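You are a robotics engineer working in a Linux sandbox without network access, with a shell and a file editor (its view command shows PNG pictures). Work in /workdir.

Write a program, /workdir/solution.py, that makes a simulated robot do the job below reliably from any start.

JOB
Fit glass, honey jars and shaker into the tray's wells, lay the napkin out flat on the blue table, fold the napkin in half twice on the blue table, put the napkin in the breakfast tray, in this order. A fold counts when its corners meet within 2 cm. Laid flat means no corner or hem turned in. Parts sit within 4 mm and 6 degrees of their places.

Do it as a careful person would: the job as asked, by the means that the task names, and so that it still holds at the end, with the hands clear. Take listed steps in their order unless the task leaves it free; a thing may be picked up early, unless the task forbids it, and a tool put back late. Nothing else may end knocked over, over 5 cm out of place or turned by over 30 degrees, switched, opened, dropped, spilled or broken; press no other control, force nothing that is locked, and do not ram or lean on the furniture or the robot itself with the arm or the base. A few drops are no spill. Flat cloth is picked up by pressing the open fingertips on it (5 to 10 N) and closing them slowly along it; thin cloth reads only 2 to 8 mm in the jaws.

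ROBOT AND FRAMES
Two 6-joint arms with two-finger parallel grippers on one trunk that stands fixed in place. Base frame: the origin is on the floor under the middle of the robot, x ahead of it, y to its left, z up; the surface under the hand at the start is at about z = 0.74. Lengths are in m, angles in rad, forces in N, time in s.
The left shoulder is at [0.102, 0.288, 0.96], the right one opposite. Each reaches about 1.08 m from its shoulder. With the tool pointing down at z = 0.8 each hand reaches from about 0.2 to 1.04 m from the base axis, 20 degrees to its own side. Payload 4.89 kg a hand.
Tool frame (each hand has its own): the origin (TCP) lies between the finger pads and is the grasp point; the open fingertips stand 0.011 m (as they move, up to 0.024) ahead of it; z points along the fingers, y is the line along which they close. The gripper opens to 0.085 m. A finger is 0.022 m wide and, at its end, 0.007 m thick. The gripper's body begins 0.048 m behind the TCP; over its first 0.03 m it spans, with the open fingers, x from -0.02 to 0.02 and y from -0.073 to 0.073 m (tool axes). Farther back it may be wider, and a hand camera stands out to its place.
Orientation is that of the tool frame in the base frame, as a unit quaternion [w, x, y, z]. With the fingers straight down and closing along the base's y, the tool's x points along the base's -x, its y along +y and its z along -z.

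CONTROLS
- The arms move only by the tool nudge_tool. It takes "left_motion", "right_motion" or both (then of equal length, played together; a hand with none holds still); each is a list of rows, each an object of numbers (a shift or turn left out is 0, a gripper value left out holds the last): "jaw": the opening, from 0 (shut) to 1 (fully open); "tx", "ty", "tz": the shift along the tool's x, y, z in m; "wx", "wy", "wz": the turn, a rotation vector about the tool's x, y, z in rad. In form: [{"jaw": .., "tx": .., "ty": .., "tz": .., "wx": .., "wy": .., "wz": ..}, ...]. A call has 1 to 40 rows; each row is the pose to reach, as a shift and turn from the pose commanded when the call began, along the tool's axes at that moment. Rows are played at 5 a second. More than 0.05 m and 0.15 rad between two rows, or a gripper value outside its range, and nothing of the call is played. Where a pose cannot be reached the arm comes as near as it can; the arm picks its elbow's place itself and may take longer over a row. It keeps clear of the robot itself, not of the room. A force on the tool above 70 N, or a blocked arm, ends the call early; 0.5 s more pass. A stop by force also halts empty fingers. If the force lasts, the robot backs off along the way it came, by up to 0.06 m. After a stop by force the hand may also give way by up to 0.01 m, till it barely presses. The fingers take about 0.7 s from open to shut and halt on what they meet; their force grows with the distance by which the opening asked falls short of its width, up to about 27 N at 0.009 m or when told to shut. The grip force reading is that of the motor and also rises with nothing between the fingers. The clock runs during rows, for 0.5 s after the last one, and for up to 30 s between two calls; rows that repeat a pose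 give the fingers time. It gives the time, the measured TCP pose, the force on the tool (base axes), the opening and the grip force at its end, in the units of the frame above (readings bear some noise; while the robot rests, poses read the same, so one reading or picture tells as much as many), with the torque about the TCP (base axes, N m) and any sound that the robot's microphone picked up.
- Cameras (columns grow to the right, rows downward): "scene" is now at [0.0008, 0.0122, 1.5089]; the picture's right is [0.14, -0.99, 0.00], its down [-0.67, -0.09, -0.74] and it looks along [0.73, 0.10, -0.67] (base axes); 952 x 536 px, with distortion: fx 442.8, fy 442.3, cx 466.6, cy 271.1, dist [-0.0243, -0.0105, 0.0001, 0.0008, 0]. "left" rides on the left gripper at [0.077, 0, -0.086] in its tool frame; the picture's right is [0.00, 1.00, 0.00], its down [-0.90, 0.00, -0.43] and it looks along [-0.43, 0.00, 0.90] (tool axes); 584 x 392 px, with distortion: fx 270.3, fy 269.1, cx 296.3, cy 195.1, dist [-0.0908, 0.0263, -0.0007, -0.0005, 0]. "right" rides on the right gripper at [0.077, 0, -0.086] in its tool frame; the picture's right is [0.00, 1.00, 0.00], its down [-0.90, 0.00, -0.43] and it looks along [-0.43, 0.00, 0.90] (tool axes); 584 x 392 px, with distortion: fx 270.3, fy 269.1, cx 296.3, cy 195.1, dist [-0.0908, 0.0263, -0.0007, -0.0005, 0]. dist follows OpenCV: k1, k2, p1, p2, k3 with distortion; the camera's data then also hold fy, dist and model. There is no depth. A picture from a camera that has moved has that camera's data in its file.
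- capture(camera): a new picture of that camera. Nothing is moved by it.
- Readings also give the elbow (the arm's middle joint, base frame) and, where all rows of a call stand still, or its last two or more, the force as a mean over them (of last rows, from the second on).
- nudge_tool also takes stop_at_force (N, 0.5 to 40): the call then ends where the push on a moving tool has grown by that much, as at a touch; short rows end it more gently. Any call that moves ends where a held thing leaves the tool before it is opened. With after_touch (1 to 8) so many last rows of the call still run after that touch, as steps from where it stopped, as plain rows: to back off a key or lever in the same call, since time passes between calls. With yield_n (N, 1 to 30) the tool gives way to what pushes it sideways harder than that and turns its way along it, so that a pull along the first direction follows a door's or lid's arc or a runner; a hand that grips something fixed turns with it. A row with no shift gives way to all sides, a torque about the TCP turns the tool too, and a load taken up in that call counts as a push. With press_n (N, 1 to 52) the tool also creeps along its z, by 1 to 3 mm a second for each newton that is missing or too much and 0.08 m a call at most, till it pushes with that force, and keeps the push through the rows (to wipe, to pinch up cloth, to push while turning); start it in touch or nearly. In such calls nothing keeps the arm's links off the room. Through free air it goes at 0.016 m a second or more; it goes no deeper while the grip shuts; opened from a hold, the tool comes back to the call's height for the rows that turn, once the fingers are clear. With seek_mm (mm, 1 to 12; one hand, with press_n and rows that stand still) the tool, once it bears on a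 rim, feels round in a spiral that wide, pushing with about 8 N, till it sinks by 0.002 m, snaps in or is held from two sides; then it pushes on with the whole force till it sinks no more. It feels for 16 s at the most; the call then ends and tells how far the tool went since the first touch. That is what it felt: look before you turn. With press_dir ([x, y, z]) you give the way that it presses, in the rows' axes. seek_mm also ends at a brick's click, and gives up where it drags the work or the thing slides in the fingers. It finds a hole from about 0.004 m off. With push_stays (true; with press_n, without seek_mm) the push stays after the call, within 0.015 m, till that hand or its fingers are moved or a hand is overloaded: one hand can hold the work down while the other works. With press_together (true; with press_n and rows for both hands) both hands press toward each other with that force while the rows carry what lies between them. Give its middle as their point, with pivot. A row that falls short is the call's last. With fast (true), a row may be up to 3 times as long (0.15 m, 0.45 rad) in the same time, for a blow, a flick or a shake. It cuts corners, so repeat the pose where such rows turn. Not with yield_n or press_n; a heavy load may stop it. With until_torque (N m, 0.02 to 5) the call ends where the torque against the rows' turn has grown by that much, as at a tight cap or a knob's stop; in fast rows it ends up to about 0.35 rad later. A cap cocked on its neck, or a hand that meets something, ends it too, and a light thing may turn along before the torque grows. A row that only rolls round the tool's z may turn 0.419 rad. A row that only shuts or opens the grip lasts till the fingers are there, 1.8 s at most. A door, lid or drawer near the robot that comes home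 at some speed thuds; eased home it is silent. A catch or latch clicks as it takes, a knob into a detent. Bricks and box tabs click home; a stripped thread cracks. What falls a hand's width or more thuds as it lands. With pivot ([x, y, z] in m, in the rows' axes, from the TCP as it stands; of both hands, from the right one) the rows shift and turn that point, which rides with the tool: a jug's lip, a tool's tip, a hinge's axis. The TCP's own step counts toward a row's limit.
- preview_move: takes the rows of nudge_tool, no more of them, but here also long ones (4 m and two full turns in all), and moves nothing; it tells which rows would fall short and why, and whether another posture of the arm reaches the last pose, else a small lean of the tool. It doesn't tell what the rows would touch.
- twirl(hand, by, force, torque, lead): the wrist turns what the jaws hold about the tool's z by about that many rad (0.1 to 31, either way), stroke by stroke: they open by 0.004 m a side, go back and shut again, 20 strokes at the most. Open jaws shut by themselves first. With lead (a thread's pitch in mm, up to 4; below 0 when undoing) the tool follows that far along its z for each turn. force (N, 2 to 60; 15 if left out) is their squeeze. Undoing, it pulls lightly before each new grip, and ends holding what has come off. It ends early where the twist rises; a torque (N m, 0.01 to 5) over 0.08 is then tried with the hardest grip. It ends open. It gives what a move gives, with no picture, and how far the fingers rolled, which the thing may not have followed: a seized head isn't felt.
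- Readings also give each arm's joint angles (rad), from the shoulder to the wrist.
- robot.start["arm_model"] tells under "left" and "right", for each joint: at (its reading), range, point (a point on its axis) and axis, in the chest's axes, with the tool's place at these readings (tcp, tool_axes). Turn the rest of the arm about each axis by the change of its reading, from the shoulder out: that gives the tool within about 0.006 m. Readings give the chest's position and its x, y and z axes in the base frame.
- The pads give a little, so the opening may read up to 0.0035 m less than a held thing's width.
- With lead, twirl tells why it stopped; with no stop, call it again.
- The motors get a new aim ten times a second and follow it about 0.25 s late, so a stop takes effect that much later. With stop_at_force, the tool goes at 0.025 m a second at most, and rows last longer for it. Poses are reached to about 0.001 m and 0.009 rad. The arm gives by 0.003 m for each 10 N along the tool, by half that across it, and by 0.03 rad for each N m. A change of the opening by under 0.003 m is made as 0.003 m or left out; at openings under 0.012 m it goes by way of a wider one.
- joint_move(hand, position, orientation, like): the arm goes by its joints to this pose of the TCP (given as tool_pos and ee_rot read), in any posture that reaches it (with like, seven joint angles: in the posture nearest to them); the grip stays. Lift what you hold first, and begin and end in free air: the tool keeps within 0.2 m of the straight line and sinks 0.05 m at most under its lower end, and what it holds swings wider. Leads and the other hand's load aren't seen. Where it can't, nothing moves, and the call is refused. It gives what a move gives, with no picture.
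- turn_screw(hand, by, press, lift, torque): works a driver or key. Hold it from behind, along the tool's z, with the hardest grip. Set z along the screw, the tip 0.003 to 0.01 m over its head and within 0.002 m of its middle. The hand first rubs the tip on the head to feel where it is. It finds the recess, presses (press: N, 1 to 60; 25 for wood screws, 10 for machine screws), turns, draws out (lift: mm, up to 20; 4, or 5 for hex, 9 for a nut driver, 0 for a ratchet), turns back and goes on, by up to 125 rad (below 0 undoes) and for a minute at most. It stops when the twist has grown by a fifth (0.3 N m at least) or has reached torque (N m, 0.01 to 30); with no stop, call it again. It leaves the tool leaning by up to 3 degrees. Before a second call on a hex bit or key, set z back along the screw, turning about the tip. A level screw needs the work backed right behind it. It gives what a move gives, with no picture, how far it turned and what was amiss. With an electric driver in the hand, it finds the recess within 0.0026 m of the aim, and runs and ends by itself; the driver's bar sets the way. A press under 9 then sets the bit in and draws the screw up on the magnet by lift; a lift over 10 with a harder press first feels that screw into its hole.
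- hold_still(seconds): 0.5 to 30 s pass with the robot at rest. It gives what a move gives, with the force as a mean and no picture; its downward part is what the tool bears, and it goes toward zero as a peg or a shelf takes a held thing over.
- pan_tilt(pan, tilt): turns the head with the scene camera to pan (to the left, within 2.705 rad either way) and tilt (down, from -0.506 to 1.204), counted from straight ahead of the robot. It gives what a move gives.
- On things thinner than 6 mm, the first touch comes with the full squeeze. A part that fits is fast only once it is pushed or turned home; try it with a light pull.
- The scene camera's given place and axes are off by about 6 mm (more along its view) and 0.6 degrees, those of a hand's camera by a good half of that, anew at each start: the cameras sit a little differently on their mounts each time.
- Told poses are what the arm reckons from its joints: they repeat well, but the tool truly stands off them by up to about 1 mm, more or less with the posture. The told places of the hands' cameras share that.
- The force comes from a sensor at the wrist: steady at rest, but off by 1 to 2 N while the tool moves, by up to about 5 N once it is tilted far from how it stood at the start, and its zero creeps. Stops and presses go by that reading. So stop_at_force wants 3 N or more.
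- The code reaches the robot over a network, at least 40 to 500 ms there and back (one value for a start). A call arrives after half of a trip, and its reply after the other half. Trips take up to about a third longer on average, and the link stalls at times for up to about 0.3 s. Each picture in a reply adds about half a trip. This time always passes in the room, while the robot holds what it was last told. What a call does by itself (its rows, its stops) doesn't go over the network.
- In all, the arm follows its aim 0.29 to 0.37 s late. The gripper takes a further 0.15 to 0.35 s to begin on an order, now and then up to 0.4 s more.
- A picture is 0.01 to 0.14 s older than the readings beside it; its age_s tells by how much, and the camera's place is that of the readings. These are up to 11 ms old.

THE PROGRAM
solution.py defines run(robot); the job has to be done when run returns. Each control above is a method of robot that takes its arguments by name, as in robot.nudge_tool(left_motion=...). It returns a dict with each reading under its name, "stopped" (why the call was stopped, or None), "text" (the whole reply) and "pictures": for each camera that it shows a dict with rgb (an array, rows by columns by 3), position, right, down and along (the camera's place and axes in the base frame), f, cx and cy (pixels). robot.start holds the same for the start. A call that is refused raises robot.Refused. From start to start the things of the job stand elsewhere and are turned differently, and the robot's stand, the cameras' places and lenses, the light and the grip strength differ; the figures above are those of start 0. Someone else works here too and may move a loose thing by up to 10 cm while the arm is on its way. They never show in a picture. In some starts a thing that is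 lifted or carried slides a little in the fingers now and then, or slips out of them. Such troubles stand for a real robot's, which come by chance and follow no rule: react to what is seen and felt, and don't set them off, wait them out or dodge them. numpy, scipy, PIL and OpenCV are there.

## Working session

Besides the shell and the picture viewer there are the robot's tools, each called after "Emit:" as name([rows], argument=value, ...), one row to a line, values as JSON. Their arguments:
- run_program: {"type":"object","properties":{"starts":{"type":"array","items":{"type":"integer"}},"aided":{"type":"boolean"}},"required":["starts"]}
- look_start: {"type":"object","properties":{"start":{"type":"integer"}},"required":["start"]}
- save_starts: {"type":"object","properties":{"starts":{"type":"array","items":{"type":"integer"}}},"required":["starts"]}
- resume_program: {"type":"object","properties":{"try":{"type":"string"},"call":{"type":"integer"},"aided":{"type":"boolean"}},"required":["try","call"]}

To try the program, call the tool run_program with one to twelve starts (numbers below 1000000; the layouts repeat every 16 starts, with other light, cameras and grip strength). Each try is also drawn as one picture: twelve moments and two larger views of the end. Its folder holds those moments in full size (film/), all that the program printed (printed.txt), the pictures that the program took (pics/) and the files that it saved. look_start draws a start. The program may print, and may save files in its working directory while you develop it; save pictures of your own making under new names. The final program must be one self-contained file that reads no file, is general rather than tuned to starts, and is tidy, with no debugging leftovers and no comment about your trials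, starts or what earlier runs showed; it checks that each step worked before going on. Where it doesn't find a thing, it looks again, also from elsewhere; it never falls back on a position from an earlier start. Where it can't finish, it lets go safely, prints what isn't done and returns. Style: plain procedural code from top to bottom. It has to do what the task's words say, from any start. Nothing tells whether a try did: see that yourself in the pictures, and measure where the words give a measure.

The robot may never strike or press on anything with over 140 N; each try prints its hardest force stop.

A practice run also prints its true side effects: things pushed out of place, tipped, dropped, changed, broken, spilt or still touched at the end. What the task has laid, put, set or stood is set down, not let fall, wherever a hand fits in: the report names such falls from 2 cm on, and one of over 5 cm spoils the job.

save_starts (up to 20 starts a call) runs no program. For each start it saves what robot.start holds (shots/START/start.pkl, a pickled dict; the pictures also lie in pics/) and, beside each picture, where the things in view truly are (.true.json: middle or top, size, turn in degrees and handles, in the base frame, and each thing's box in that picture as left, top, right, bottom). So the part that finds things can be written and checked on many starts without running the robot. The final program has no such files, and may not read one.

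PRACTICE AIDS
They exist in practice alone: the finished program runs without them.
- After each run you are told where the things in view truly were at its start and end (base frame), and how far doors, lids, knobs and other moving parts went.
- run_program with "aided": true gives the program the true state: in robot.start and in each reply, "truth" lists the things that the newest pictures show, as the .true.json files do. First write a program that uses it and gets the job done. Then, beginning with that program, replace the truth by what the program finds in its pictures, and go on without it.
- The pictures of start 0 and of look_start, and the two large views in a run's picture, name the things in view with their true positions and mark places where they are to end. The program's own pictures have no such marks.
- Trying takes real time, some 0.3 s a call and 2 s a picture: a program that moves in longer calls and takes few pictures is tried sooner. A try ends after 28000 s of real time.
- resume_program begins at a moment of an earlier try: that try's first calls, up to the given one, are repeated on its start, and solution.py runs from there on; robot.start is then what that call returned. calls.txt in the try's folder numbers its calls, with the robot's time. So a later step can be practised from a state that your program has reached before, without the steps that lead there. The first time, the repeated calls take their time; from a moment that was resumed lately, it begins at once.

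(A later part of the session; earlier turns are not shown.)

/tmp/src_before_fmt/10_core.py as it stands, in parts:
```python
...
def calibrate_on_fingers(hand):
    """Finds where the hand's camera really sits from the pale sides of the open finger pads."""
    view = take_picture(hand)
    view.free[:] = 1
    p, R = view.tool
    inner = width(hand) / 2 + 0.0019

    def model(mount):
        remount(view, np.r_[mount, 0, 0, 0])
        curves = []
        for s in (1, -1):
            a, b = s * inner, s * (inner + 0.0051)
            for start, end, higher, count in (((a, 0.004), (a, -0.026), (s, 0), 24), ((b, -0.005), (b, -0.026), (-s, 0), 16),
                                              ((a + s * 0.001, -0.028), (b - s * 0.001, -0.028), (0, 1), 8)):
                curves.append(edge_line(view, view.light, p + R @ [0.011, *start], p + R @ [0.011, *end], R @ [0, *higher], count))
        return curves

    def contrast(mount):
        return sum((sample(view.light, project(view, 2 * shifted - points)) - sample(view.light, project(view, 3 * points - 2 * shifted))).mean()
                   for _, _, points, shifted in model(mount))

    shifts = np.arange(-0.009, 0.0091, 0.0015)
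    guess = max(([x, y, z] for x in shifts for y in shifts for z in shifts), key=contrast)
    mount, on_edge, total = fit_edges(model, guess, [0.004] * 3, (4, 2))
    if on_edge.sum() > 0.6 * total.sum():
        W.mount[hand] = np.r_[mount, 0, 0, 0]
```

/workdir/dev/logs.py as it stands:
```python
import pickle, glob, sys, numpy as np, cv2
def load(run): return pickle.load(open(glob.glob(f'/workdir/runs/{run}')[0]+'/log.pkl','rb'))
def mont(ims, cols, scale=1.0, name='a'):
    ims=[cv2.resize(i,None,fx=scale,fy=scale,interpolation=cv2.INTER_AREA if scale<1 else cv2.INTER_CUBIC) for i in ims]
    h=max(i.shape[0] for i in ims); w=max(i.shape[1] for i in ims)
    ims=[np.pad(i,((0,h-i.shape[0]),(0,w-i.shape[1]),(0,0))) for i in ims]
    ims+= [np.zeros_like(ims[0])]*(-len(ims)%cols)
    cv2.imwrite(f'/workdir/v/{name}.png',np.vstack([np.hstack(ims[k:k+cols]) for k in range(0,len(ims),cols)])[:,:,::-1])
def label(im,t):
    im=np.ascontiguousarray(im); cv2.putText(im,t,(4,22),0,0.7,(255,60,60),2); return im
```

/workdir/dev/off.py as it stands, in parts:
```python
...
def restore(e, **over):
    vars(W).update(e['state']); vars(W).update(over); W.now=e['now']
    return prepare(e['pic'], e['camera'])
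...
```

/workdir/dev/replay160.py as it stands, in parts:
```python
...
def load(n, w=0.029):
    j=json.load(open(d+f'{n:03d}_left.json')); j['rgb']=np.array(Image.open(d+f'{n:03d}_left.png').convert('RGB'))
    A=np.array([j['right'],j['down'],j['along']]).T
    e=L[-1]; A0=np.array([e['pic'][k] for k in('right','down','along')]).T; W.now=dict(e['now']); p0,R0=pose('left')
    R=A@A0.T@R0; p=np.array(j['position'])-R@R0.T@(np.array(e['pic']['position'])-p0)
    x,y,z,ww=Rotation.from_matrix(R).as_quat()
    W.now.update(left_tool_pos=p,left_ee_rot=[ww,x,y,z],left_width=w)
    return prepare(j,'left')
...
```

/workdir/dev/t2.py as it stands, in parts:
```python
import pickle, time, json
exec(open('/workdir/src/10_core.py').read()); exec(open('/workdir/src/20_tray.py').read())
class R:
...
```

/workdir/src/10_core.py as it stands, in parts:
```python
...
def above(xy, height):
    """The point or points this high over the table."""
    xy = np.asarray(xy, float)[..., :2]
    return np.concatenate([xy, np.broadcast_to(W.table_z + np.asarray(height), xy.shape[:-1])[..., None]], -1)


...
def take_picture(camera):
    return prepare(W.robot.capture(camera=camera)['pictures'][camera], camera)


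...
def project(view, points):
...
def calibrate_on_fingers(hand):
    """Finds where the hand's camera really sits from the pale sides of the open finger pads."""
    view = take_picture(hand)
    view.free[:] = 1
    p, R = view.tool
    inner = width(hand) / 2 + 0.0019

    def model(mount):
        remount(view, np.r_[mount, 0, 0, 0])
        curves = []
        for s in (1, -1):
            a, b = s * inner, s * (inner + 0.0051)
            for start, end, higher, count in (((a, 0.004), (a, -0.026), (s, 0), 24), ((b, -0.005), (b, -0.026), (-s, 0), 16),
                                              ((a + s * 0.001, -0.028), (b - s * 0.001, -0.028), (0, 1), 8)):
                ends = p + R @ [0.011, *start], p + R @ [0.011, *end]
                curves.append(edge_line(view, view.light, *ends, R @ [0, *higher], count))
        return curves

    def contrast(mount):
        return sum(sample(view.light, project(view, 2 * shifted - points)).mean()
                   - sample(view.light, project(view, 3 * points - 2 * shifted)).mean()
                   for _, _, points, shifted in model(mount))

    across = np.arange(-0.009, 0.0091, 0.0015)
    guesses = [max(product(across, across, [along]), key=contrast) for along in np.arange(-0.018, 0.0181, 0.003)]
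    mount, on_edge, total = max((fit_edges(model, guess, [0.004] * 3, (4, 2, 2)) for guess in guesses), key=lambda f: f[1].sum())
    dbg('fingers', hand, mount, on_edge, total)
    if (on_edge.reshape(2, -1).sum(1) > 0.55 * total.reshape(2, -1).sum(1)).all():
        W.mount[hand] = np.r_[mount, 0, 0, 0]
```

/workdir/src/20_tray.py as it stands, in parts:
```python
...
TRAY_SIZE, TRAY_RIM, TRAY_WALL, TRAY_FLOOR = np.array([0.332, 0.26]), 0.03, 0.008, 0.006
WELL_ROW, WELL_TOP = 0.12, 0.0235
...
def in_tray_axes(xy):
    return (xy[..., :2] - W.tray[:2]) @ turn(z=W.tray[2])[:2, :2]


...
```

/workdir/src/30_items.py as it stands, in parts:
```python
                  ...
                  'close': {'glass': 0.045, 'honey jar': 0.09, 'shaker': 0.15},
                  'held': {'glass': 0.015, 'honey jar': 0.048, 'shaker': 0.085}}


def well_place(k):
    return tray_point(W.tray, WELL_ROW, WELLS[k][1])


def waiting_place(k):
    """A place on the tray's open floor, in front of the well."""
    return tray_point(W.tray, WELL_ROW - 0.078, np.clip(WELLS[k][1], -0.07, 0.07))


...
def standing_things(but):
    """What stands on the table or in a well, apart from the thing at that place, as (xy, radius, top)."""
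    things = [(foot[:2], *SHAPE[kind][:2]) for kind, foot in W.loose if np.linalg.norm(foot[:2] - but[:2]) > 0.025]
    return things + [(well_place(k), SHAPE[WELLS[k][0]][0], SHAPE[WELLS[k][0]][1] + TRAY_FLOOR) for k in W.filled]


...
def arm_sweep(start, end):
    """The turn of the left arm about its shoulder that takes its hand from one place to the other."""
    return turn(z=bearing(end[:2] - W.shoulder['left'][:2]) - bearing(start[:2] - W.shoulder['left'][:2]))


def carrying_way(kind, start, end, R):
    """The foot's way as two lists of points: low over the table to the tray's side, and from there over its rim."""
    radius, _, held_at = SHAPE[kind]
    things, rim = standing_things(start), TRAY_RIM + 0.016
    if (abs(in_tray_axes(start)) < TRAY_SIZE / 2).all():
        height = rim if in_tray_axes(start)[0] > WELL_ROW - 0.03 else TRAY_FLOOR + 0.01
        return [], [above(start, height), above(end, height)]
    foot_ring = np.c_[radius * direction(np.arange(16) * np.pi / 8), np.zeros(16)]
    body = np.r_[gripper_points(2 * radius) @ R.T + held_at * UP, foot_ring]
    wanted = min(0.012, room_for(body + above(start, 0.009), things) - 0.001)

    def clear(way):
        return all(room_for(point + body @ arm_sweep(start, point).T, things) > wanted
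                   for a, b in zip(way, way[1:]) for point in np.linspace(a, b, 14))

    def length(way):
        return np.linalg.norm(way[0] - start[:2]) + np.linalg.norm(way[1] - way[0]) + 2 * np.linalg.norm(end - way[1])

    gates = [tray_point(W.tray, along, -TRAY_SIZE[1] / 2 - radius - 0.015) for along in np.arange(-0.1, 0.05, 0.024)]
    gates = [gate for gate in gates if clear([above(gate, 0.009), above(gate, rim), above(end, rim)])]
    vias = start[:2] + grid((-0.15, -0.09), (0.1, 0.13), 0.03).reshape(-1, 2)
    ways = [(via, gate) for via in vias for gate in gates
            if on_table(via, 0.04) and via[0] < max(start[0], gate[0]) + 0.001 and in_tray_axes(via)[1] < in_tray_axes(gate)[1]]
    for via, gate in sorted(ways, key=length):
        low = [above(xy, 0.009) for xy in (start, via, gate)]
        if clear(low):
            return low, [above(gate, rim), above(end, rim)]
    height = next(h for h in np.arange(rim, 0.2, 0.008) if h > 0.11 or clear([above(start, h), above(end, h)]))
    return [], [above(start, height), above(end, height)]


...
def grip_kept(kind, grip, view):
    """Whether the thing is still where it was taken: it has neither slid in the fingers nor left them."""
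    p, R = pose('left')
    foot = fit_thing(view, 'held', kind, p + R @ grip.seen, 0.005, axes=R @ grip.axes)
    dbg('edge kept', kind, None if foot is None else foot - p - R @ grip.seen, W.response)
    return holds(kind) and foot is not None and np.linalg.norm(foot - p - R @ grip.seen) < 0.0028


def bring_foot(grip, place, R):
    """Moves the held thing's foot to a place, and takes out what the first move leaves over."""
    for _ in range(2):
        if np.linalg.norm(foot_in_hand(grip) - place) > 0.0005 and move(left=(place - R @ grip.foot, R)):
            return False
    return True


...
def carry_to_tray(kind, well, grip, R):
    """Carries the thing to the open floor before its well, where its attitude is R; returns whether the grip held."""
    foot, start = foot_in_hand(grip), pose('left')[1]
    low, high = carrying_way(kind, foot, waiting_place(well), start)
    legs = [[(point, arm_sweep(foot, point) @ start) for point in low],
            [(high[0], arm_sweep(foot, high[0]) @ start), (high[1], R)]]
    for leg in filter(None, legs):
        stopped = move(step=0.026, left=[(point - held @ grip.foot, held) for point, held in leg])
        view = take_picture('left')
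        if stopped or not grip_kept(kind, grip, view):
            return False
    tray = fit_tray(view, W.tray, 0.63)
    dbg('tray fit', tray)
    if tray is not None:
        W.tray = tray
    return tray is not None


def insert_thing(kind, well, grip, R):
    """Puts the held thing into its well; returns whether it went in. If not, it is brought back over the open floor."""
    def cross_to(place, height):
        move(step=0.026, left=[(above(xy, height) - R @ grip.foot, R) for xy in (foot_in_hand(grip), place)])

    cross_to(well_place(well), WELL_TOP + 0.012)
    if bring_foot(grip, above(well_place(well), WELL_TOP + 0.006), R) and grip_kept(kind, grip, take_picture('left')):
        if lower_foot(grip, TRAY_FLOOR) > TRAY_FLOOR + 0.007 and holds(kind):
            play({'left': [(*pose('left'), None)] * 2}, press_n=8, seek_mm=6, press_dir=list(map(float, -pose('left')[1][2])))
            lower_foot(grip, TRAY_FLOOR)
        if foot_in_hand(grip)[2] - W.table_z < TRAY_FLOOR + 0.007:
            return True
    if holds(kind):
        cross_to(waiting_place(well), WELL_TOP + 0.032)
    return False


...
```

```bash
cd /workdir && cat > dev/fing2.py <<'E'
exec(open('/workdir/dev/off.py').read())
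import pickle, os
ims=[]
for run,hand in (('068_start72','left'),('068_start71','left'),('064_start51','right'),('070_start98','right'),('064_start53','left'),('068_start74','right')):
    d=glob.glob('/workdir/runs/'+run)[0]
    L=pickle.load(open(d+'/log.pkl','rb'))
    for i,e in enumerate(L[:6]):
        if not e['tag'].startswith('calibrate_on_fingers') or e['camera']!=hand: continue
        v=restore(e); got=[]; dbg=lambda *a:got.append(a); take_picture=lambda h:v
        fits=[]; fe=fit_edges
        def spy(model,guess,*a,**k):
            global M
            M=model
            r=fe(model,guess,*a,**k); fits.append((np.round(guess,4),r[0].round(4),r[1])); return r
        fit_edges=spy
        calibrate_on_fingers(hand); fit_edges=fe
        print(run,hand,'old',L[i+1]['state']['mount'][hand][:3].round(4))
        for f in fits:
            if f[2].sum()>60: print('   ',*f)
        im=cv2.resize(e['pic']['rgb'],None,fx=6,fy=6,interpolation=cv2.INTER_NEAREST)
        for m,c in ((got[0][2],(255,0,0)),(L[i+1]['state']['mount'][hand][:3],(0,255,0))):
            P=[]
            for _,_,pts,_ in M(m):
                for q in project(v,pts): cv2.circle(im,tuple(((q+0.5)*6).astype(int)),2,c,-1); P.append(q)
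        P=np.array(P); row=[]
        for half in (P[:48],P[48:]):
            c=(half.mean(0)*6).astype(int); im2=np.pad(im,((400,400),(400,400),(0,0)))
            row.append(im2[c[1]+400-330:c[1]+400+330,c[0]+400-160:c[0]+400+160])
        ims.append(np.hstack(row))
cv2.imwrite('v/a.png',np.vstack([np.hstack(ims[:3]),np.hstack(ims[3:6])])[...,::-1])
E
python3 dev/fing2.py
```

```text
068_start72 left old [0.0007 0.0029 0.0004]
    [ 0.0015  0.0075 -0.012 ] [ 0.0007  0.0064 -0.007 ] [22 16  1 23 14  1]
    [-0.      0.0075 -0.009 ] [ 0.0007  0.0059 -0.0058] [23 16  1 22 15  1]
    [ 0.0015  0.0045 -0.006 ] [ 0.0007  0.0043 -0.0025] [24 16  8 24 16  8]
    [ 0.0015  0.0045 -0.003 ] [ 0.0007  0.0043 -0.0025] [24 16  8 24 16  8]
    [-0.      0.0045 -0.    ] [ 0.0007  0.0043 -0.0025] [24 16  8 24 16  8]
    [-0.     0.003  0.003] [0.0008 0.0019 0.0025] [21 13  0 22 13  0]
    [0.0045 0.006  0.006 ] [0.0046 0.0061 0.0063] [24 16  5 17  0  3]
    [0.0045 0.006  0.009 ] [0.0046 0.006  0.0065] [23 15  3 17  0  4]
068_start71 left old [0.0005 0.0007 0.0023]
    [-0.     0.006 -0.009] [ 0.0005  0.0045 -0.0054] [19 16  0 19 16  1]
    [-0.      0.0045 -0.006 ] [ 0.0005  0.0032 -0.0028] [22 16  1 22 16  0]
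    [-0.     0.003 -0.003] [ 0.0005  0.0032 -0.0029] [23 16  0 22 16  0]
    [-0.      0.0015 -0.    ] [0.0005 0.0014 0.001 ] [24 16  8 24 16  8]
    [-0.      0.0015  0.003 ] [0.0005 0.0014 0.001 ] [24 16  8 24 16  8]
    [-0.    -0.     0.006] [ 0.0005 -0.      0.0039] [22 15  3 23 15  3]
    [0.0045 0.003  0.009 ] [0.0043 0.0035 0.0091] [24 16  5 18  0  3]
064_start51 right old [ 0.0026 -0.0015 -0.0025]
    [ 0.003  0.003 -0.015] [ 0.0025  0.0028 -0.0117] [18 16  1 18 13  1]
    [ 0.003   0.0015 -0.012 ] [ 0.0026  0.0008 -0.0075] [21 16  1 21 14  1]
    [ 0.003 -0.    -0.009] [ 0.0026 -0.0006 -0.0044] [24 16  1 24 16  1]
    [ 0.003  -0.0015 -0.006 ] [ 0.0026 -0.001  -0.0037] [24 16  8 24 16  8]
    [ 0.003  -0.0015 -0.003 ] [ 0.0026 -0.0016 -0.0023] [24 16  4 24 16  4]
    [ 0.003  -0.0015 -0.    ] [ 0.0026 -0.0015 -0.0025] [24 16  4 24 16  5]
    [0.006  0.0015 0.003 ] [0.0064 0.0015 0.005 ] [24 16  3 16  0  3]
070_start98 right old [ 0.0024 -0.0028  0.0086]
    [ 0.003  0.003 -0.006] [ 0.0024  0.0018 -0.0012] [19 13  0 19 15  1]
    [ 0.003   0.0015 -0.003 ] [ 0.0024  0.0022 -0.0019] [18 11  0 18 15  1]
    [ 0.003 -0.    -0.   ] [0.0024 0.0012 0.0002] [23 16  0 23 16  0]
    [ 0.003  -0.0015  0.003 ] [ 0.0024 -0.0015  0.0058] [24 16  8 24 16  8]
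    [ 0.003 -0.003  0.006] [ 0.0024 -0.0028  0.0086] [23 15  5 23 16  3]
    [ 0.003  -0.0015  0.009 ] [ 0.0024 -0.0028  0.0086] [23 15  5 23 16  3]
    [-0.0015  0.0015  0.012 ] [-0.0019  0.0017  0.0125] [15  1  0 23 16  8]
    [-0.003   0.0015  0.015 ] [-0.002   0.0005  0.0149] [17  1  3 23 15  3]
064_start53 left old [ 0.002   0.0033 -0.0004]
    [ 0.0015  0.003  -0.003 ] [0.002  0.0028 0.0006] [24  7  0 24  8  8]
    [ 0.0015  0.003  -0.    ] [ 0.002   0.0033 -0.0004] [24  5  8 24  9  0]
    [0.0015 0.003  0.003 ] [0.002  0.0028 0.0006] [24  7  0 24 10  8]
    [0.0015 0.0015 0.006 ] [0.002  0.0014 0.0037] [22  3  0 23 12  3]
068_start74 right old [ 0.0037 -0.0018  0.0026]
    [ 0.0045  0.0015 -0.006 ] [ 0.0037  0.0007 -0.0026] [21 15  1 22 11  1]
    [ 0.0045 -0.     -0.003 ] [ 0.0037 -0.0011  0.0012] [24 15  0 24  3  2]
    [ 0.0045 -0.0015 -0.    ] [ 0.0037 -0.0015  0.0021] [24 13  0 24  2  8]
    [ 0.0045 -0.0015  0.003 ] [ 0.0037 -0.0018  0.0026] [24 15  8 24  3  1]
    [ 0.0045 -0.003   0.006 ] [ 0.0037 -0.0029  0.005 ] [23 14  4 23  4  2]
    [0.0075 0.0015 0.009 ] [0.0074 0.0013 0.0095] [23 16  8 16  0  0]
    [0.0075 0.0015 0.012 ] [0.0074 0.0003 0.0118] [23 16  5 19  0  2]
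```

View /workdir/v/a.png

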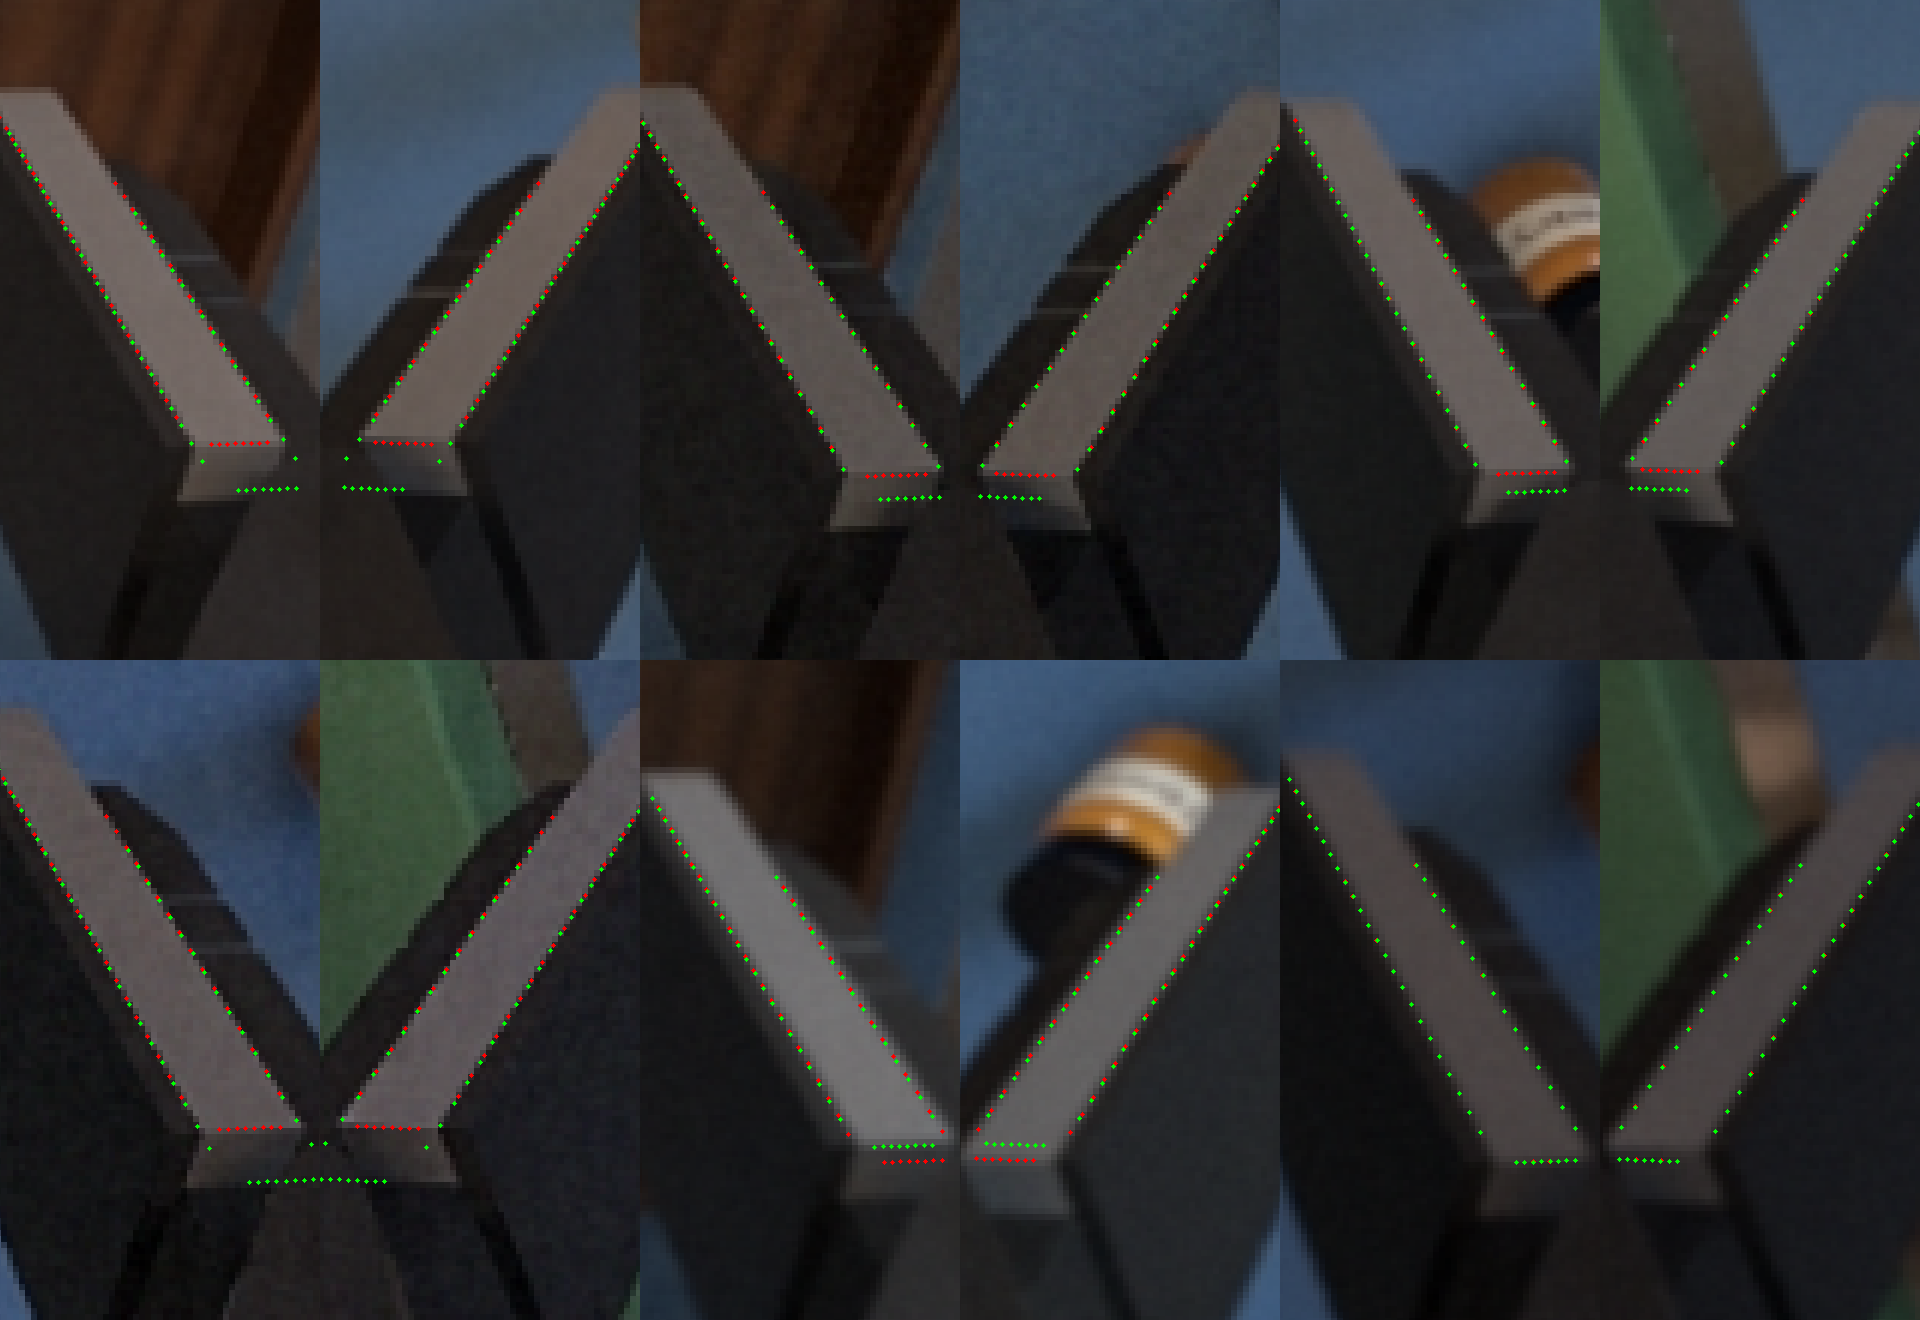

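```bash
cd /workdir && python3 - <<'E'
s=open('src/10_core.py').read()
s=s.replace("    if (on_edge.reshape(2, -1).sum(1) > 0.55 * total.reshape(2, -1).sum(1)).all():\n","    if on_edge.sum() > 0.6 * total.sum():\n")
s=s.replace("""    mount, on_edge, total = max((fit_edges(model, guess, [0.004] * 3, (4, 2, 2)) for guess in guesses), key=lambda f: f[1].sum())
""","""    fits = [fit_edges(model, guess, [0.004] * 3, (4, 2, 2)) for guess in guesses]
    mount, on_edge, total = max(fits, key=lambda fit: fit[1].sum())
""")
open('src/10_core.py','w').write(s)
s=open('src/30_items.py').read()
def rep(a,b):
    global s
    assert s.count(a)==1,a
    s=s.replace(a,b)
rep("""                  'held': {'glass': 0.015, 'honey jar': 0.048, 'shaker': 0.085}}
""","""                  'held': {'glass': 0.015, 'honey jar': 0.048, 'shaker': 0.085}}
# the heights at which a foot is carried over the table and over the tray
OVER_TABLE, OVER_TRAY = 0.009, TRAY_RIM + 0.016
""")
rep("""    things, rim = standing_things(start), TRAY_RIM + 0.016
    if (abs(in_tray_axes(start)) < TRAY_SIZE / 2).all():
        height = rim if in_tray_axes(start)[0] > WELL_ROW - 0.03 else TRAY_FLOOR + 0.01
        return [], [above(start, height), above(end, height)]
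""","""    things = standing_things(start)
    if (abs(in_tray_axes(start)) < TRAY_SIZE / 2).all():
        return [], [above(start, OVER_TRAY), above(end, OVER_TRAY)]
""")
rep("above(start, 0.009), things)","above(start, OVER_TABLE), things)")
rep("clear([above(gate, 0.009), above(gate, rim), above(end, rim)])","clear([above(gate, OVER_TABLE), above(gate, OVER_TRAY), above(end, OVER_TRAY)])")
rep("low = [above(xy, 0.009) for","low = [above(xy, OVER_TABLE) for")
rep("return low, [above(gate, rim), above(end, rim)]","return low, [above(gate, OVER_TRAY), above(end, OVER_TRAY)]")
rep("np.arange(rim, 0.2, 0.008)","np.arange(OVER_TRAY, 0.2, 0.008)")
rep("""            [(high[0], arm_sweep(foot, high[0]) @ start), (high[1], R)]]
""","""            [(high[0], arm_sweep(foot, high[0]) @ start)], [(high[1], R)]]
""")
rep("""    cross_to(well_place(well), WELL_TOP + 0.012)
    if bring_foot(grip, above(well_place(well), WELL_TOP + 0.006), R) and grip_kept(kind, grip, take_picture('left')):
""","""    cross_to(well_place(well), OVER_TRAY)
    if grip_kept(kind, grip, take_picture('left')) and bring_foot(grip, above(well_place(well), WELL_TOP + 0.006), R):
""")
rep("cross_to(waiting_place(well), WELL_TOP + 0.032)","cross_to(waiting_place(well), OVER_TRAY + 0.01)")
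open('src/30_items.py','w').write(s)
E
cat dev/force_retry.py dev/items_only.py dev/cl.py dev/wrap.py; cat src/90_run.py; dev/mk.sh dev/cl.py dev/items_only.py dev/force_retry.py
```

```text
_insert = insert_thing; _SEEN = []
def insert_thing(kind, well, grip, R):
    if _SEEN.count(well) < 1:
        _SEEN.append(well); dbg('FORCED')
        return False
    return _insert(kind, well, grip, R)
def set_napkin():
    print('items only')
def measure_front_edge():
    pass
def truth_napkin():
    return [t for t in W.truth or [] if t['name'] == 'napkin'][0]
def gaps(tag=''):
    try:
        t = truth_napkin(); c = np.array(t['own_corners'])[:, :2]; d = np.linalg.norm(c[:, None] - c, axis=2)
        if tag == 'fold1': print(tag, W.calls, np.round(np.sort(d[np.triu_indices(4, 1)])[:2] * 1000).astype(int).tolist(), end='; ')
        else: print(tag, W.calls, 'gap %.3f' % d.max(), end='; ')
    except IndexError: pass


# ===== development wrapper
import pickle as _pk, time as _tm, traceback as _tb
LOG = []; _LF = open('dev.txt', 'w'); W.truth = None
def dbg(*a):
    _LF.write(' '.join(str(np.round(x, 4).tolist()) if isinstance(x, (np.ndarray, np.floating)) else str(x) for x in a) + '\n'); _LF.flush()
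def _state(): return _pk.loads(_pk.dumps({k: x for k, x in vars(W).items() if k not in ('robot', 'now', 'truth')}))
def _who():
    return '<'.join(f.name for f in _tb.extract_stack()[::-1] if f.name not in ('_who', 'take_picture', 'play', 'move', 'run', '_main', 'view_from', '_traced') and f.filename.endswith('solution.py'))[:60]
def _truth():
    out = []
    for t in W.truth or []:
        if t['name'] == 'napkin': out.append(f"napkin open {t['lies_open']} top {t['top_z']} corners {t['own_corners']}")
        elif 'foot_top_z' in t and not W.__dict__.get('cloth'): out.append(f"{t['name'][:5]} {t['centre'][:2]} z {t['foot_top_z'][0]}" + (f" TILT {t['tilt']}" if t['tilt'] > 1 else ''))
    return '; '.join(out)
def take_picture(camera):
    r = W.robot.capture(camera=camera); W.truth = r.get('truth'); W.calls = W.__dict__.get('calls', 0) + 1
    LOG.append(dict(tag=_who(), camera=camera, pic=r['pictures'][camera], truth=W.truth, now={k: x for k, x in W.now.items() if k not in ('pictures', 'truth')}, state=_state()))
    dbg(f'[{W.calls}] PIC', len(LOG) - 1, camera, _who(), _truth())
    return prepare(r['pictures'][camera], camera)
class _Spy:
    def __init__(s, r): s.r = r; s.start = r.start; s.Refused = r.Refused
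    def __getattr__(s, name):
        f = getattr(s.r, name)
        if name == 'capture': return f
        def _traced(**kw):
            t = _tm.time(); r = f(**kw); W.calls = W.__dict__.get('calls', 0) + 1
            hs = [h for h in SIDE if h + '_motion' in kw]
            dbg(f'[{W.calls}]', name[:5], len(kw[hs[0] + '_motion']) if hs else '', _who().split('<')[0], 't', r.get('clock'), {k: v for k, v in kw.items() if 'motion' not in k} or '',
                *[f"{h[0]} {r[h + '_tool_pos']} w {r[h + '_width']}" for h in hs], (r['stopped'] or '')[:110], *[l for l in r['text'].split('\n') if 'sound' in l.lower() or 'heard' in l.lower()], *['SHORT ' + l[:5] + l[57:150] for l in r['text'].split('\n') if 'out of reach' in l])
            STATES[W.calls] = _state()
            return r
        return _traced
STATES = {}
_main = run
def run(robot):
    try:
        _main(_Spy(robot))
    except GiveUp as e:
        print('GIVEUP', e); dbg('GIVEUP', e)
    except Exception:
        print('CRASH', _tb.format_exc()[-300:]); dbg(_tb.format_exc())
    finally:
        _pk.dump(LOG, open('log.pkl', 'wb')); _pk.dump(STATES, open('states.pkl', 'wb'))


# ---------------------------------------------------------------- the job

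def get_ready():
    """Calibrates the cameras and measures table and tray."""
    move(right=(above([0.68, -0.15], 0.28), attitude(np.pi), FULL_OPEN),
         left=(above([0.68, 0.3], 0.28), attitude(np.pi), FULL_OPEN))
    for hand in SIDE:
        balance_colours(hand)
        calibrate_on_fingers(hand)
    move(right=(above([0.48, -0.5], 0.3), attitude(np.pi)), left=(above([0.5, 0.45], 0.3), attitude(np.pi)))
    for pan in (None, 0.1, -0.2, 0.4):
        if pan is not None:
            W.now.update(W.robot.pan_tilt(pan=pan, tilt=0.75))
        balance_colours('scene')
        view = take_picture('scene')
        W.table = find_table(view)
        if W.table is not None:
            W.napkin = W.table.mean(0)
            napkin_outline(view)
            return calibrate_on_tray()
    raise GiveUp('the blue table was not found')


def let_go_safely():
    """Sets down whatever is still held and takes the hands up."""
    holding = [hand for hand in SIDE if W.now[hand + '_grasp_force'] > 8 and 0.0006 < width(hand) < 0.07]
    if holding:
        move(step=0.005, stop=5, **{hand: (above(pose(hand)[0], 0.03), pose(hand)[1]) for hand in holding})
        set_jaws(**{hand: width(hand) + 0.008 for hand in holding})
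    move(**{hand: (above(p, max(0.22, p[2] - W.table_z)), R) for hand, (p, R) in zip(SIDE, map(pose, SIDE))})


def set_napkin():
    """Spreads and folds the napkin and lays it in the tray; begins again if the folds are not true."""
    for _ in range(3):
        W.done = 1
        outline = lay_flat()
        print('flat', W.calls, end='; ')
        W.done = 2
        for number in (1, 2):
            outline = None if outline is None else fold(outline, number)
        if outline is not None:
            W.done = 3
            if put_in_tray(outline):
                return
    W.done = 2
    raise GiveUp('the folds did not come out true')


def do_the_job():
    """Takes the steps in their order and counts them in W.done."""
    get_ready()
    for well in range(len(WELLS)):
        fit_into_well(well)
    W.done = 1
    print('items', W.calls, end='; '); W.cloth = True
    measure_front_edge()
    set_napkin()
    W.done = 4
    if W.tray_drawn > 0.02:
        shift_tray(W.tray_drawn)


def run(robot):
    steps = ("fit glass, honey jars and shaker into the tray's wells", 'lay the napkin out flat', 'fold the napkin twice',
             'put the napkin in the tray', 'leave the tray in its place')
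    W.robot, W.now = robot, dict(robot.start)
    W.shoulder = {hand: np.add(W.now['chest position'], robot.start['arm_model'][hand]['point'][0]) for hand in SIDE}
    W.mount = {camera: np.zeros(6) for camera in ('left', 'right', 'scene')}
    W.gain, W.table_z, W.filled, W.loose, W.tray_drawn, W.done = {}, 0.74, [], [], 0.0, 0
    try:
        do_the_job()
        print('The job is done.')
    except (GiveUp, robot.Refused, ValueError, IndexError, cv2.error) as reason:
        print(f'Stopped: {reason}. Not done: {"; ".join(steps[W.done:])}.')
    let_go_safely()
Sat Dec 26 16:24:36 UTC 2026
```

Emit:
run_program(starts=[98,81,84,85,86,89], aided=true)

```text
start 98: the program ran to its end; ended at 407 s after 282 calls; force stops 0; side effects: none; picture: runs/071_start98/film.png
truly, at the start (base frame, m): breakfast tray middle [0.929, 0.425, 0.755], turned -178.0 degrees; juice glass middle [0.927, 0.227, 0.783], turned -107.0 degrees; honey jar middle [0.836, 0.25, 0.77], turned -87.0 degrees; honey jar middle [0.882, 0.143, 0.77], turned -139.0 degrees; salt shaker middle [0.767, 0.15, 0.773], turned -91.0 degrees; napkin middle [0.823, -0.12, 0.759], its own corners [[0.855, -0.084, 0.74], [0.915, -0.179, 0.743], [0.846, -0.227, 0.741], [0.706, -0.003, 0.742]], 25% lying open; blue table top [0.89, 0.1, 0.74], turned 0.0 degrees; breakfast tray top [0.891, 0.424, 0.746], turned -178.0 degrees
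truly, at the end (base frame, m): breakfast tray middle [0.966, 0.463, 0.755], turned -177.0 degrees; juice glass middle [1.091, 0.384, 0.789], turned -89.0 degrees; honey jar middle [1.086, 0.451, 0.776], turned -171.0 degrees; honey jar middle [1.085, 0.512, 0.776], turned -116.0 degrees; salt shaker middle [1.082, 0.566, 0.779], turned -63.0 degrees; napkin middle [0.823, -0.12, 0.759], its own corners [[0.855, -0.084, 0.74], [0.915, -0.179, 0.743], [0.846, -0.227, 0.741], [0.706, -0.003, 0.742]], 25% lying open; blue table top [0.89, 0.1, 0.74], turned 0.0 degrees; breakfast tray top [0.929, 0.462, 0.746], turned -177.0 degrees
truly, parts that move: back right burner knob turns from 0 (shut) to 180 (open) degrees: 0 at the start, 0 to 0 on the way, 0 at the end
items 273; items only
The job is done.

start 81: the program ran to its end; ended at 422 s after 331 calls; force stops 0; side effects: none; picture: runs/071_start81/film.png
truly, at the start (base frame, m): breakfast tray middle [0.824, 0.42, 0.755], turned -180.0 degrees; juice glass middle [0.888, 0.234, 0.783], turned -92.0 degrees; honey jar middle [0.807, 0.241, 0.77], turned -82.0 degrees; honey jar middle [0.872, 0.114, 0.77], turned -109.0 degrees; salt shaker middle [0.797, 0.173, 0.773], turned -79.0 degrees; napkin middle [0.823, -0.12, 0.759], its own corners [[0.855, -0.084, 0.74], [0.915, -0.179, 0.743], [0.846, -0.227, 0.741], [0.706, -0.003, 0.742]], 25% lying open; blue table top [0.89, 0.1, 0.74], turned 0.0 degrees; breakfast tray top [0.786, 0.42, 0.746], turned -180.0 degrees
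truly, at the end (base frame, m): breakfast tray middle [0.824, 0.42, 0.755], turned -180.0 degrees; juice glass middle [0.946, 0.335, 0.789], turned -91.0 degrees; honey jar middle [0.945, 0.463, 0.776], turned -110.0 degrees; honey jar middle [0.88, 0.44, 0.776], turned -93.0 degrees; salt shaker middle [0.866, 0.49, 0.779], turned 7.0 degrees; napkin middle [0.823, -0.12, 0.759], its own corners [[0.855, -0.084, 0.74], [0.915, -0.179, 0.743], [0.846, -0.227, 0.741], [0.706, -0.003, 0.742]], 25% lying open; blue table top [0.89, 0.1, 0.74], turned 0.0 degrees; breakfast tray top [0.786, 0.42, 0.746], turned -180.0 degrees
truly, parts that move: back right burner knob turns from 0 (shut) to 180 (open) degrees: 0 at the start, 0 to 0 on the way, 0 at the end
Stopped: the shaker is not in its well. Not done: fit glass, honey jars and shaker into the tray's wells; lay the napkin out flat; fold the napkin twice; put the napkin in the tray; leave the tray in its place.

start 84: the program ran to its end; ended at 287 s after 211 calls; force stops 0; side effects: none; picture: runs/071_start84/film.png
truly, at the start (base frame, m): breakfast tray middle [0.84, 0.429, 0.755], turned -178.0 degrees; juice glass middle [0.951, 0.233, 0.783], turned -87.0 degrees; honey jar middle [0.777, 0.243, 0.77], turned -84.0 degrees; honey jar middle [0.871, 0.222, 0.77], turned -117.0 degrees; salt shaker middle [0.913, 0.113, 0.773], turned -59.0 degrees; napkin middle [0.823, -0.12, 0.759], its own corners [[0.855, -0.084, 0.74], [0.915, -0.179, 0.743], [0.846, -0.227, 0.741], [0.706, -0.003, 0.742]], 25% lying open; blue table top [0.89, 0.1, 0.74], turned 0.0 degrees; breakfast tray top [0.802, 0.427, 0.746], turned -178.0 degrees; back right burner knob middle [0.522,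 0.836, 0.869], turned to 0.0 degrees (shut 0.0, open 180.0)
truly, at the end (base frame, m): breakfast tray middle [0.84, 0.435, 0.755], turned -178.0 degrees; juice glass middle [0.964, 0.353, 0.789], turned -88.0 degrees; honey jar middle [0.96, 0.421, 0.776], turned -176.0 degrees; honey jar middle [0.959, 0.483, 0.776], turned 9.0 degrees; salt shaker middle [0.957, 0.538, 0.779], turned 96.0 degrees; napkin middle [0.823, -0.12, 0.759], its own corners [[0.855, -0.084, 0.74], [0.915, -0.179, 0.743], [0.846, -0.227, 0.741], [0.706, -0.003, 0.742]], 25% lying open; blue table top [0.89, 0.1, 0.74], turned 0.0 degrees; breakfast tray top [0.802, 0.434, 0.746], turned -178.0 degrees; burner grate middle [0.684, 0.877, 0.965], turned 0.0 degrees
truly, parts that move: back right burner knob turns from 0 (shut) to 180 (open) degrees: 0 at the start, 0 to 0 on the way, 0 at the end
items 210; items only
The job is done.

start 85: the program ran to its end; ended at 393 s after 277 calls; force stops 0; side effects: none; picture: runs/071_start85/film.png
truly, at the start (base frame, m): breakfast tray middle [0.819, 0.4, 0.755], turned -180.0 degrees; juice glass middle [0.889, 0.223, 0.783], turned -87.0 degrees; honey jar middle [0.788, 0.22, 0.77], turned -112.0 degrees; honey jar middle [0.849, 0.094, 0.77], turned -98.0 degrees; salt shaker middle [0.916, 0.119, 0.773], turned -112.0 degrees; napkin middle [0.823, -0.12, 0.759], its own corners [[0.855, -0.084, 0.74], [0.915, -0.179, 0.743], [0.846, -0.227, 0.741], [0.706, -0.003, 0.742]], 25% lying open; breakfast tray top [0.781, 0.4, 0.746], turned -180.0 degrees
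truly, at the end (base frame, m): breakfast tray middle [0.818, 0.407, 0.755], turned 180.0 degrees; juice glass middle [0.939, 0.32, 0.789], turned -82.0 degrees; honey jar middle [0.938, 0.388, 0.776], turned -160.0 degrees; honey jar middle [0.938, 0.449, 0.776], turned 175.0 degrees; salt shaker middle [0.939, 0.505, 0.779], turned 37.0 degrees; napkin middle [0.823, -0.12, 0.759], its own corners [[0.855, -0.084, 0.74], [0.915, -0.179, 0.743], [0.846, -0.227, 0.741], [0.706, -0.003, 0.742]], 25% lying open; blue table top [0.89, 0.1, 0.74], turned 0.0 degrees; breakfast tray top [0.78, 0.407, 0.746], turned 180.0 degrees; burner grate middle [0.684, 0.877, 0.965], turned 0.0 degrees
truly, parts that move: back right burner knob turns from 0 (shut) to 180 (open) degrees: 0 at the start, 0 to 0 on the way, 0 at the end
items 276; items only
The job is done.

start 86: the program ran to its end; ended at 361 s after 300 calls; force stops 0; side effects: none; picture: runs/071_start86/film.png
truly, at the start (base frame, m): breakfast tray middle [0.851, 0.406, 0.755], turned -176.0 degrees; juice glass middle [0.912, 0.211, 0.783], turned -95.0 degrees; honey jar middle [0.79, 0.209, 0.77], turned -72.0 degrees; honey jar middle [0.87, 0.121, 0.77], turned -130.0 degrees; salt shaker middle [0.778, 0.119, 0.773], turned -74.0 degrees; napkin middle [0.823, -0.12, 0.759], its own corners [[0.855, -0.084, 0.74], [0.915, -0.179, 0.743], [0.846, -0.227, 0.741], [0.706, -0.003, 0.742]], 25% lying open; blue table top [0.89, 0.1, 0.74], turned 0.0 degrees; breakfast tray top [0.813, 0.404, 0.746], turned -176.0 degrees
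truly, at the end (base frame, m): breakfast tray middle [0.851, 0.406, 0.755], turned -176.0 degrees; juice glass middle [0.978, 0.328, 0.789], turned -89.0 degrees; honey jar middle [0.973, 0.395, 0.776], turned -160.0 degrees; honey jar middle [0.906, 0.51, 0.776], turned -100.0 degrees; salt shaker middle [0.888, 0.478, 0.779], turned 11.0 degrees; napkin middle [0.823, -0.12, 0.759], its own corners [[0.855, -0.084, 0.74], [0.915, -0.179, 0.743], [0.846, -0.227, 0.741], [0.706, -0.003, 0.742]], 25% lying open; blue table top [0.89, 0.1, 0.74], turned 0.0 degrees; breakfast tray top [0.813, 0.404, 0.746], turned -176.0 degrees
truly, parts that move: back right burner knob turns from 0 (shut) to 180 (open) degrees: 0 at the start, 0 to 0 on the way, 0 at the end
Stopped: the shaker is not in its well. Not done: fit glass, honey jars and shaker into the tray's wells; lay the napkin out flat; fold the napkin twice; put the napkin in the tray; leave the tray in its place.

start 89: the program ran to its end; ended at 305 s after 223 calls; force stops 0; side effects: none; picture: runs/071_start89/film.png
truly, at the start (base frame, m): breakfast tray middle [0.835, 0.414, 0.755], turned 178.0 degrees; juice glass middle [0.907, 0.229, 0.783], turned -87.0 degrees; honey jar middle [0.769, 0.229, 0.77], turned -97.0 degrees; honey jar middle [0.925, 0.145, 0.77], turned -122.0 degrees; salt shaker middle [0.882, 0.056, 0.773], turned -97.0 degrees; napkin middle [0.823, -0.12, 0.759], its own corners [[0.855, -0.084, 0.74], [0.915, -0.179, 0.743], [0.846, -0.227, 0.741], [0.706, -0.003, 0.742]], 25% lying open; blue table top [0.89, 0.1, 0.74], turned 0.0 degrees; breakfast tray top [0.797, 0.415, 0.746], turned 178.0 degrees
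truly, at the end (base frame, m): breakfast tray middle [0.839, 0.417, 0.755], turned 177.0 degrees; juice glass middle [0.956, 0.324, 0.789], turned -82.0 degrees; honey jar middle [0.958, 0.391, 0.776], turned 159.0 degrees; honey jar middle [0.962, 0.453, 0.776], turned -4.0 degrees; salt shaker middle [0.965, 0.506, 0.779], turned 47.0 degrees; napkin middle [0.823, -0.12, 0.759], its own corners [[0.855, -0.084, 0.74], [0.915, -0.179, 0.743], [0.846, -0.227, 0.741], [0.706, -0.003, 0.742]], 25% lying open; blue table top [0.89, 0.1, 0.74], turned 0.0 degrees; breakfast tray top [0.801, 0.419, 0.746], turned 177.0 degrees; burner grate middle [0.684, 0.877, 0.965], turned 0.0 degrees
truly, parts that move: back right burner knob turns from 0 (shut) to 180 (open) degrees: 0 at the start, 0 to 0 on the way, 0 at the end
items 222; items only
The job is done.
```

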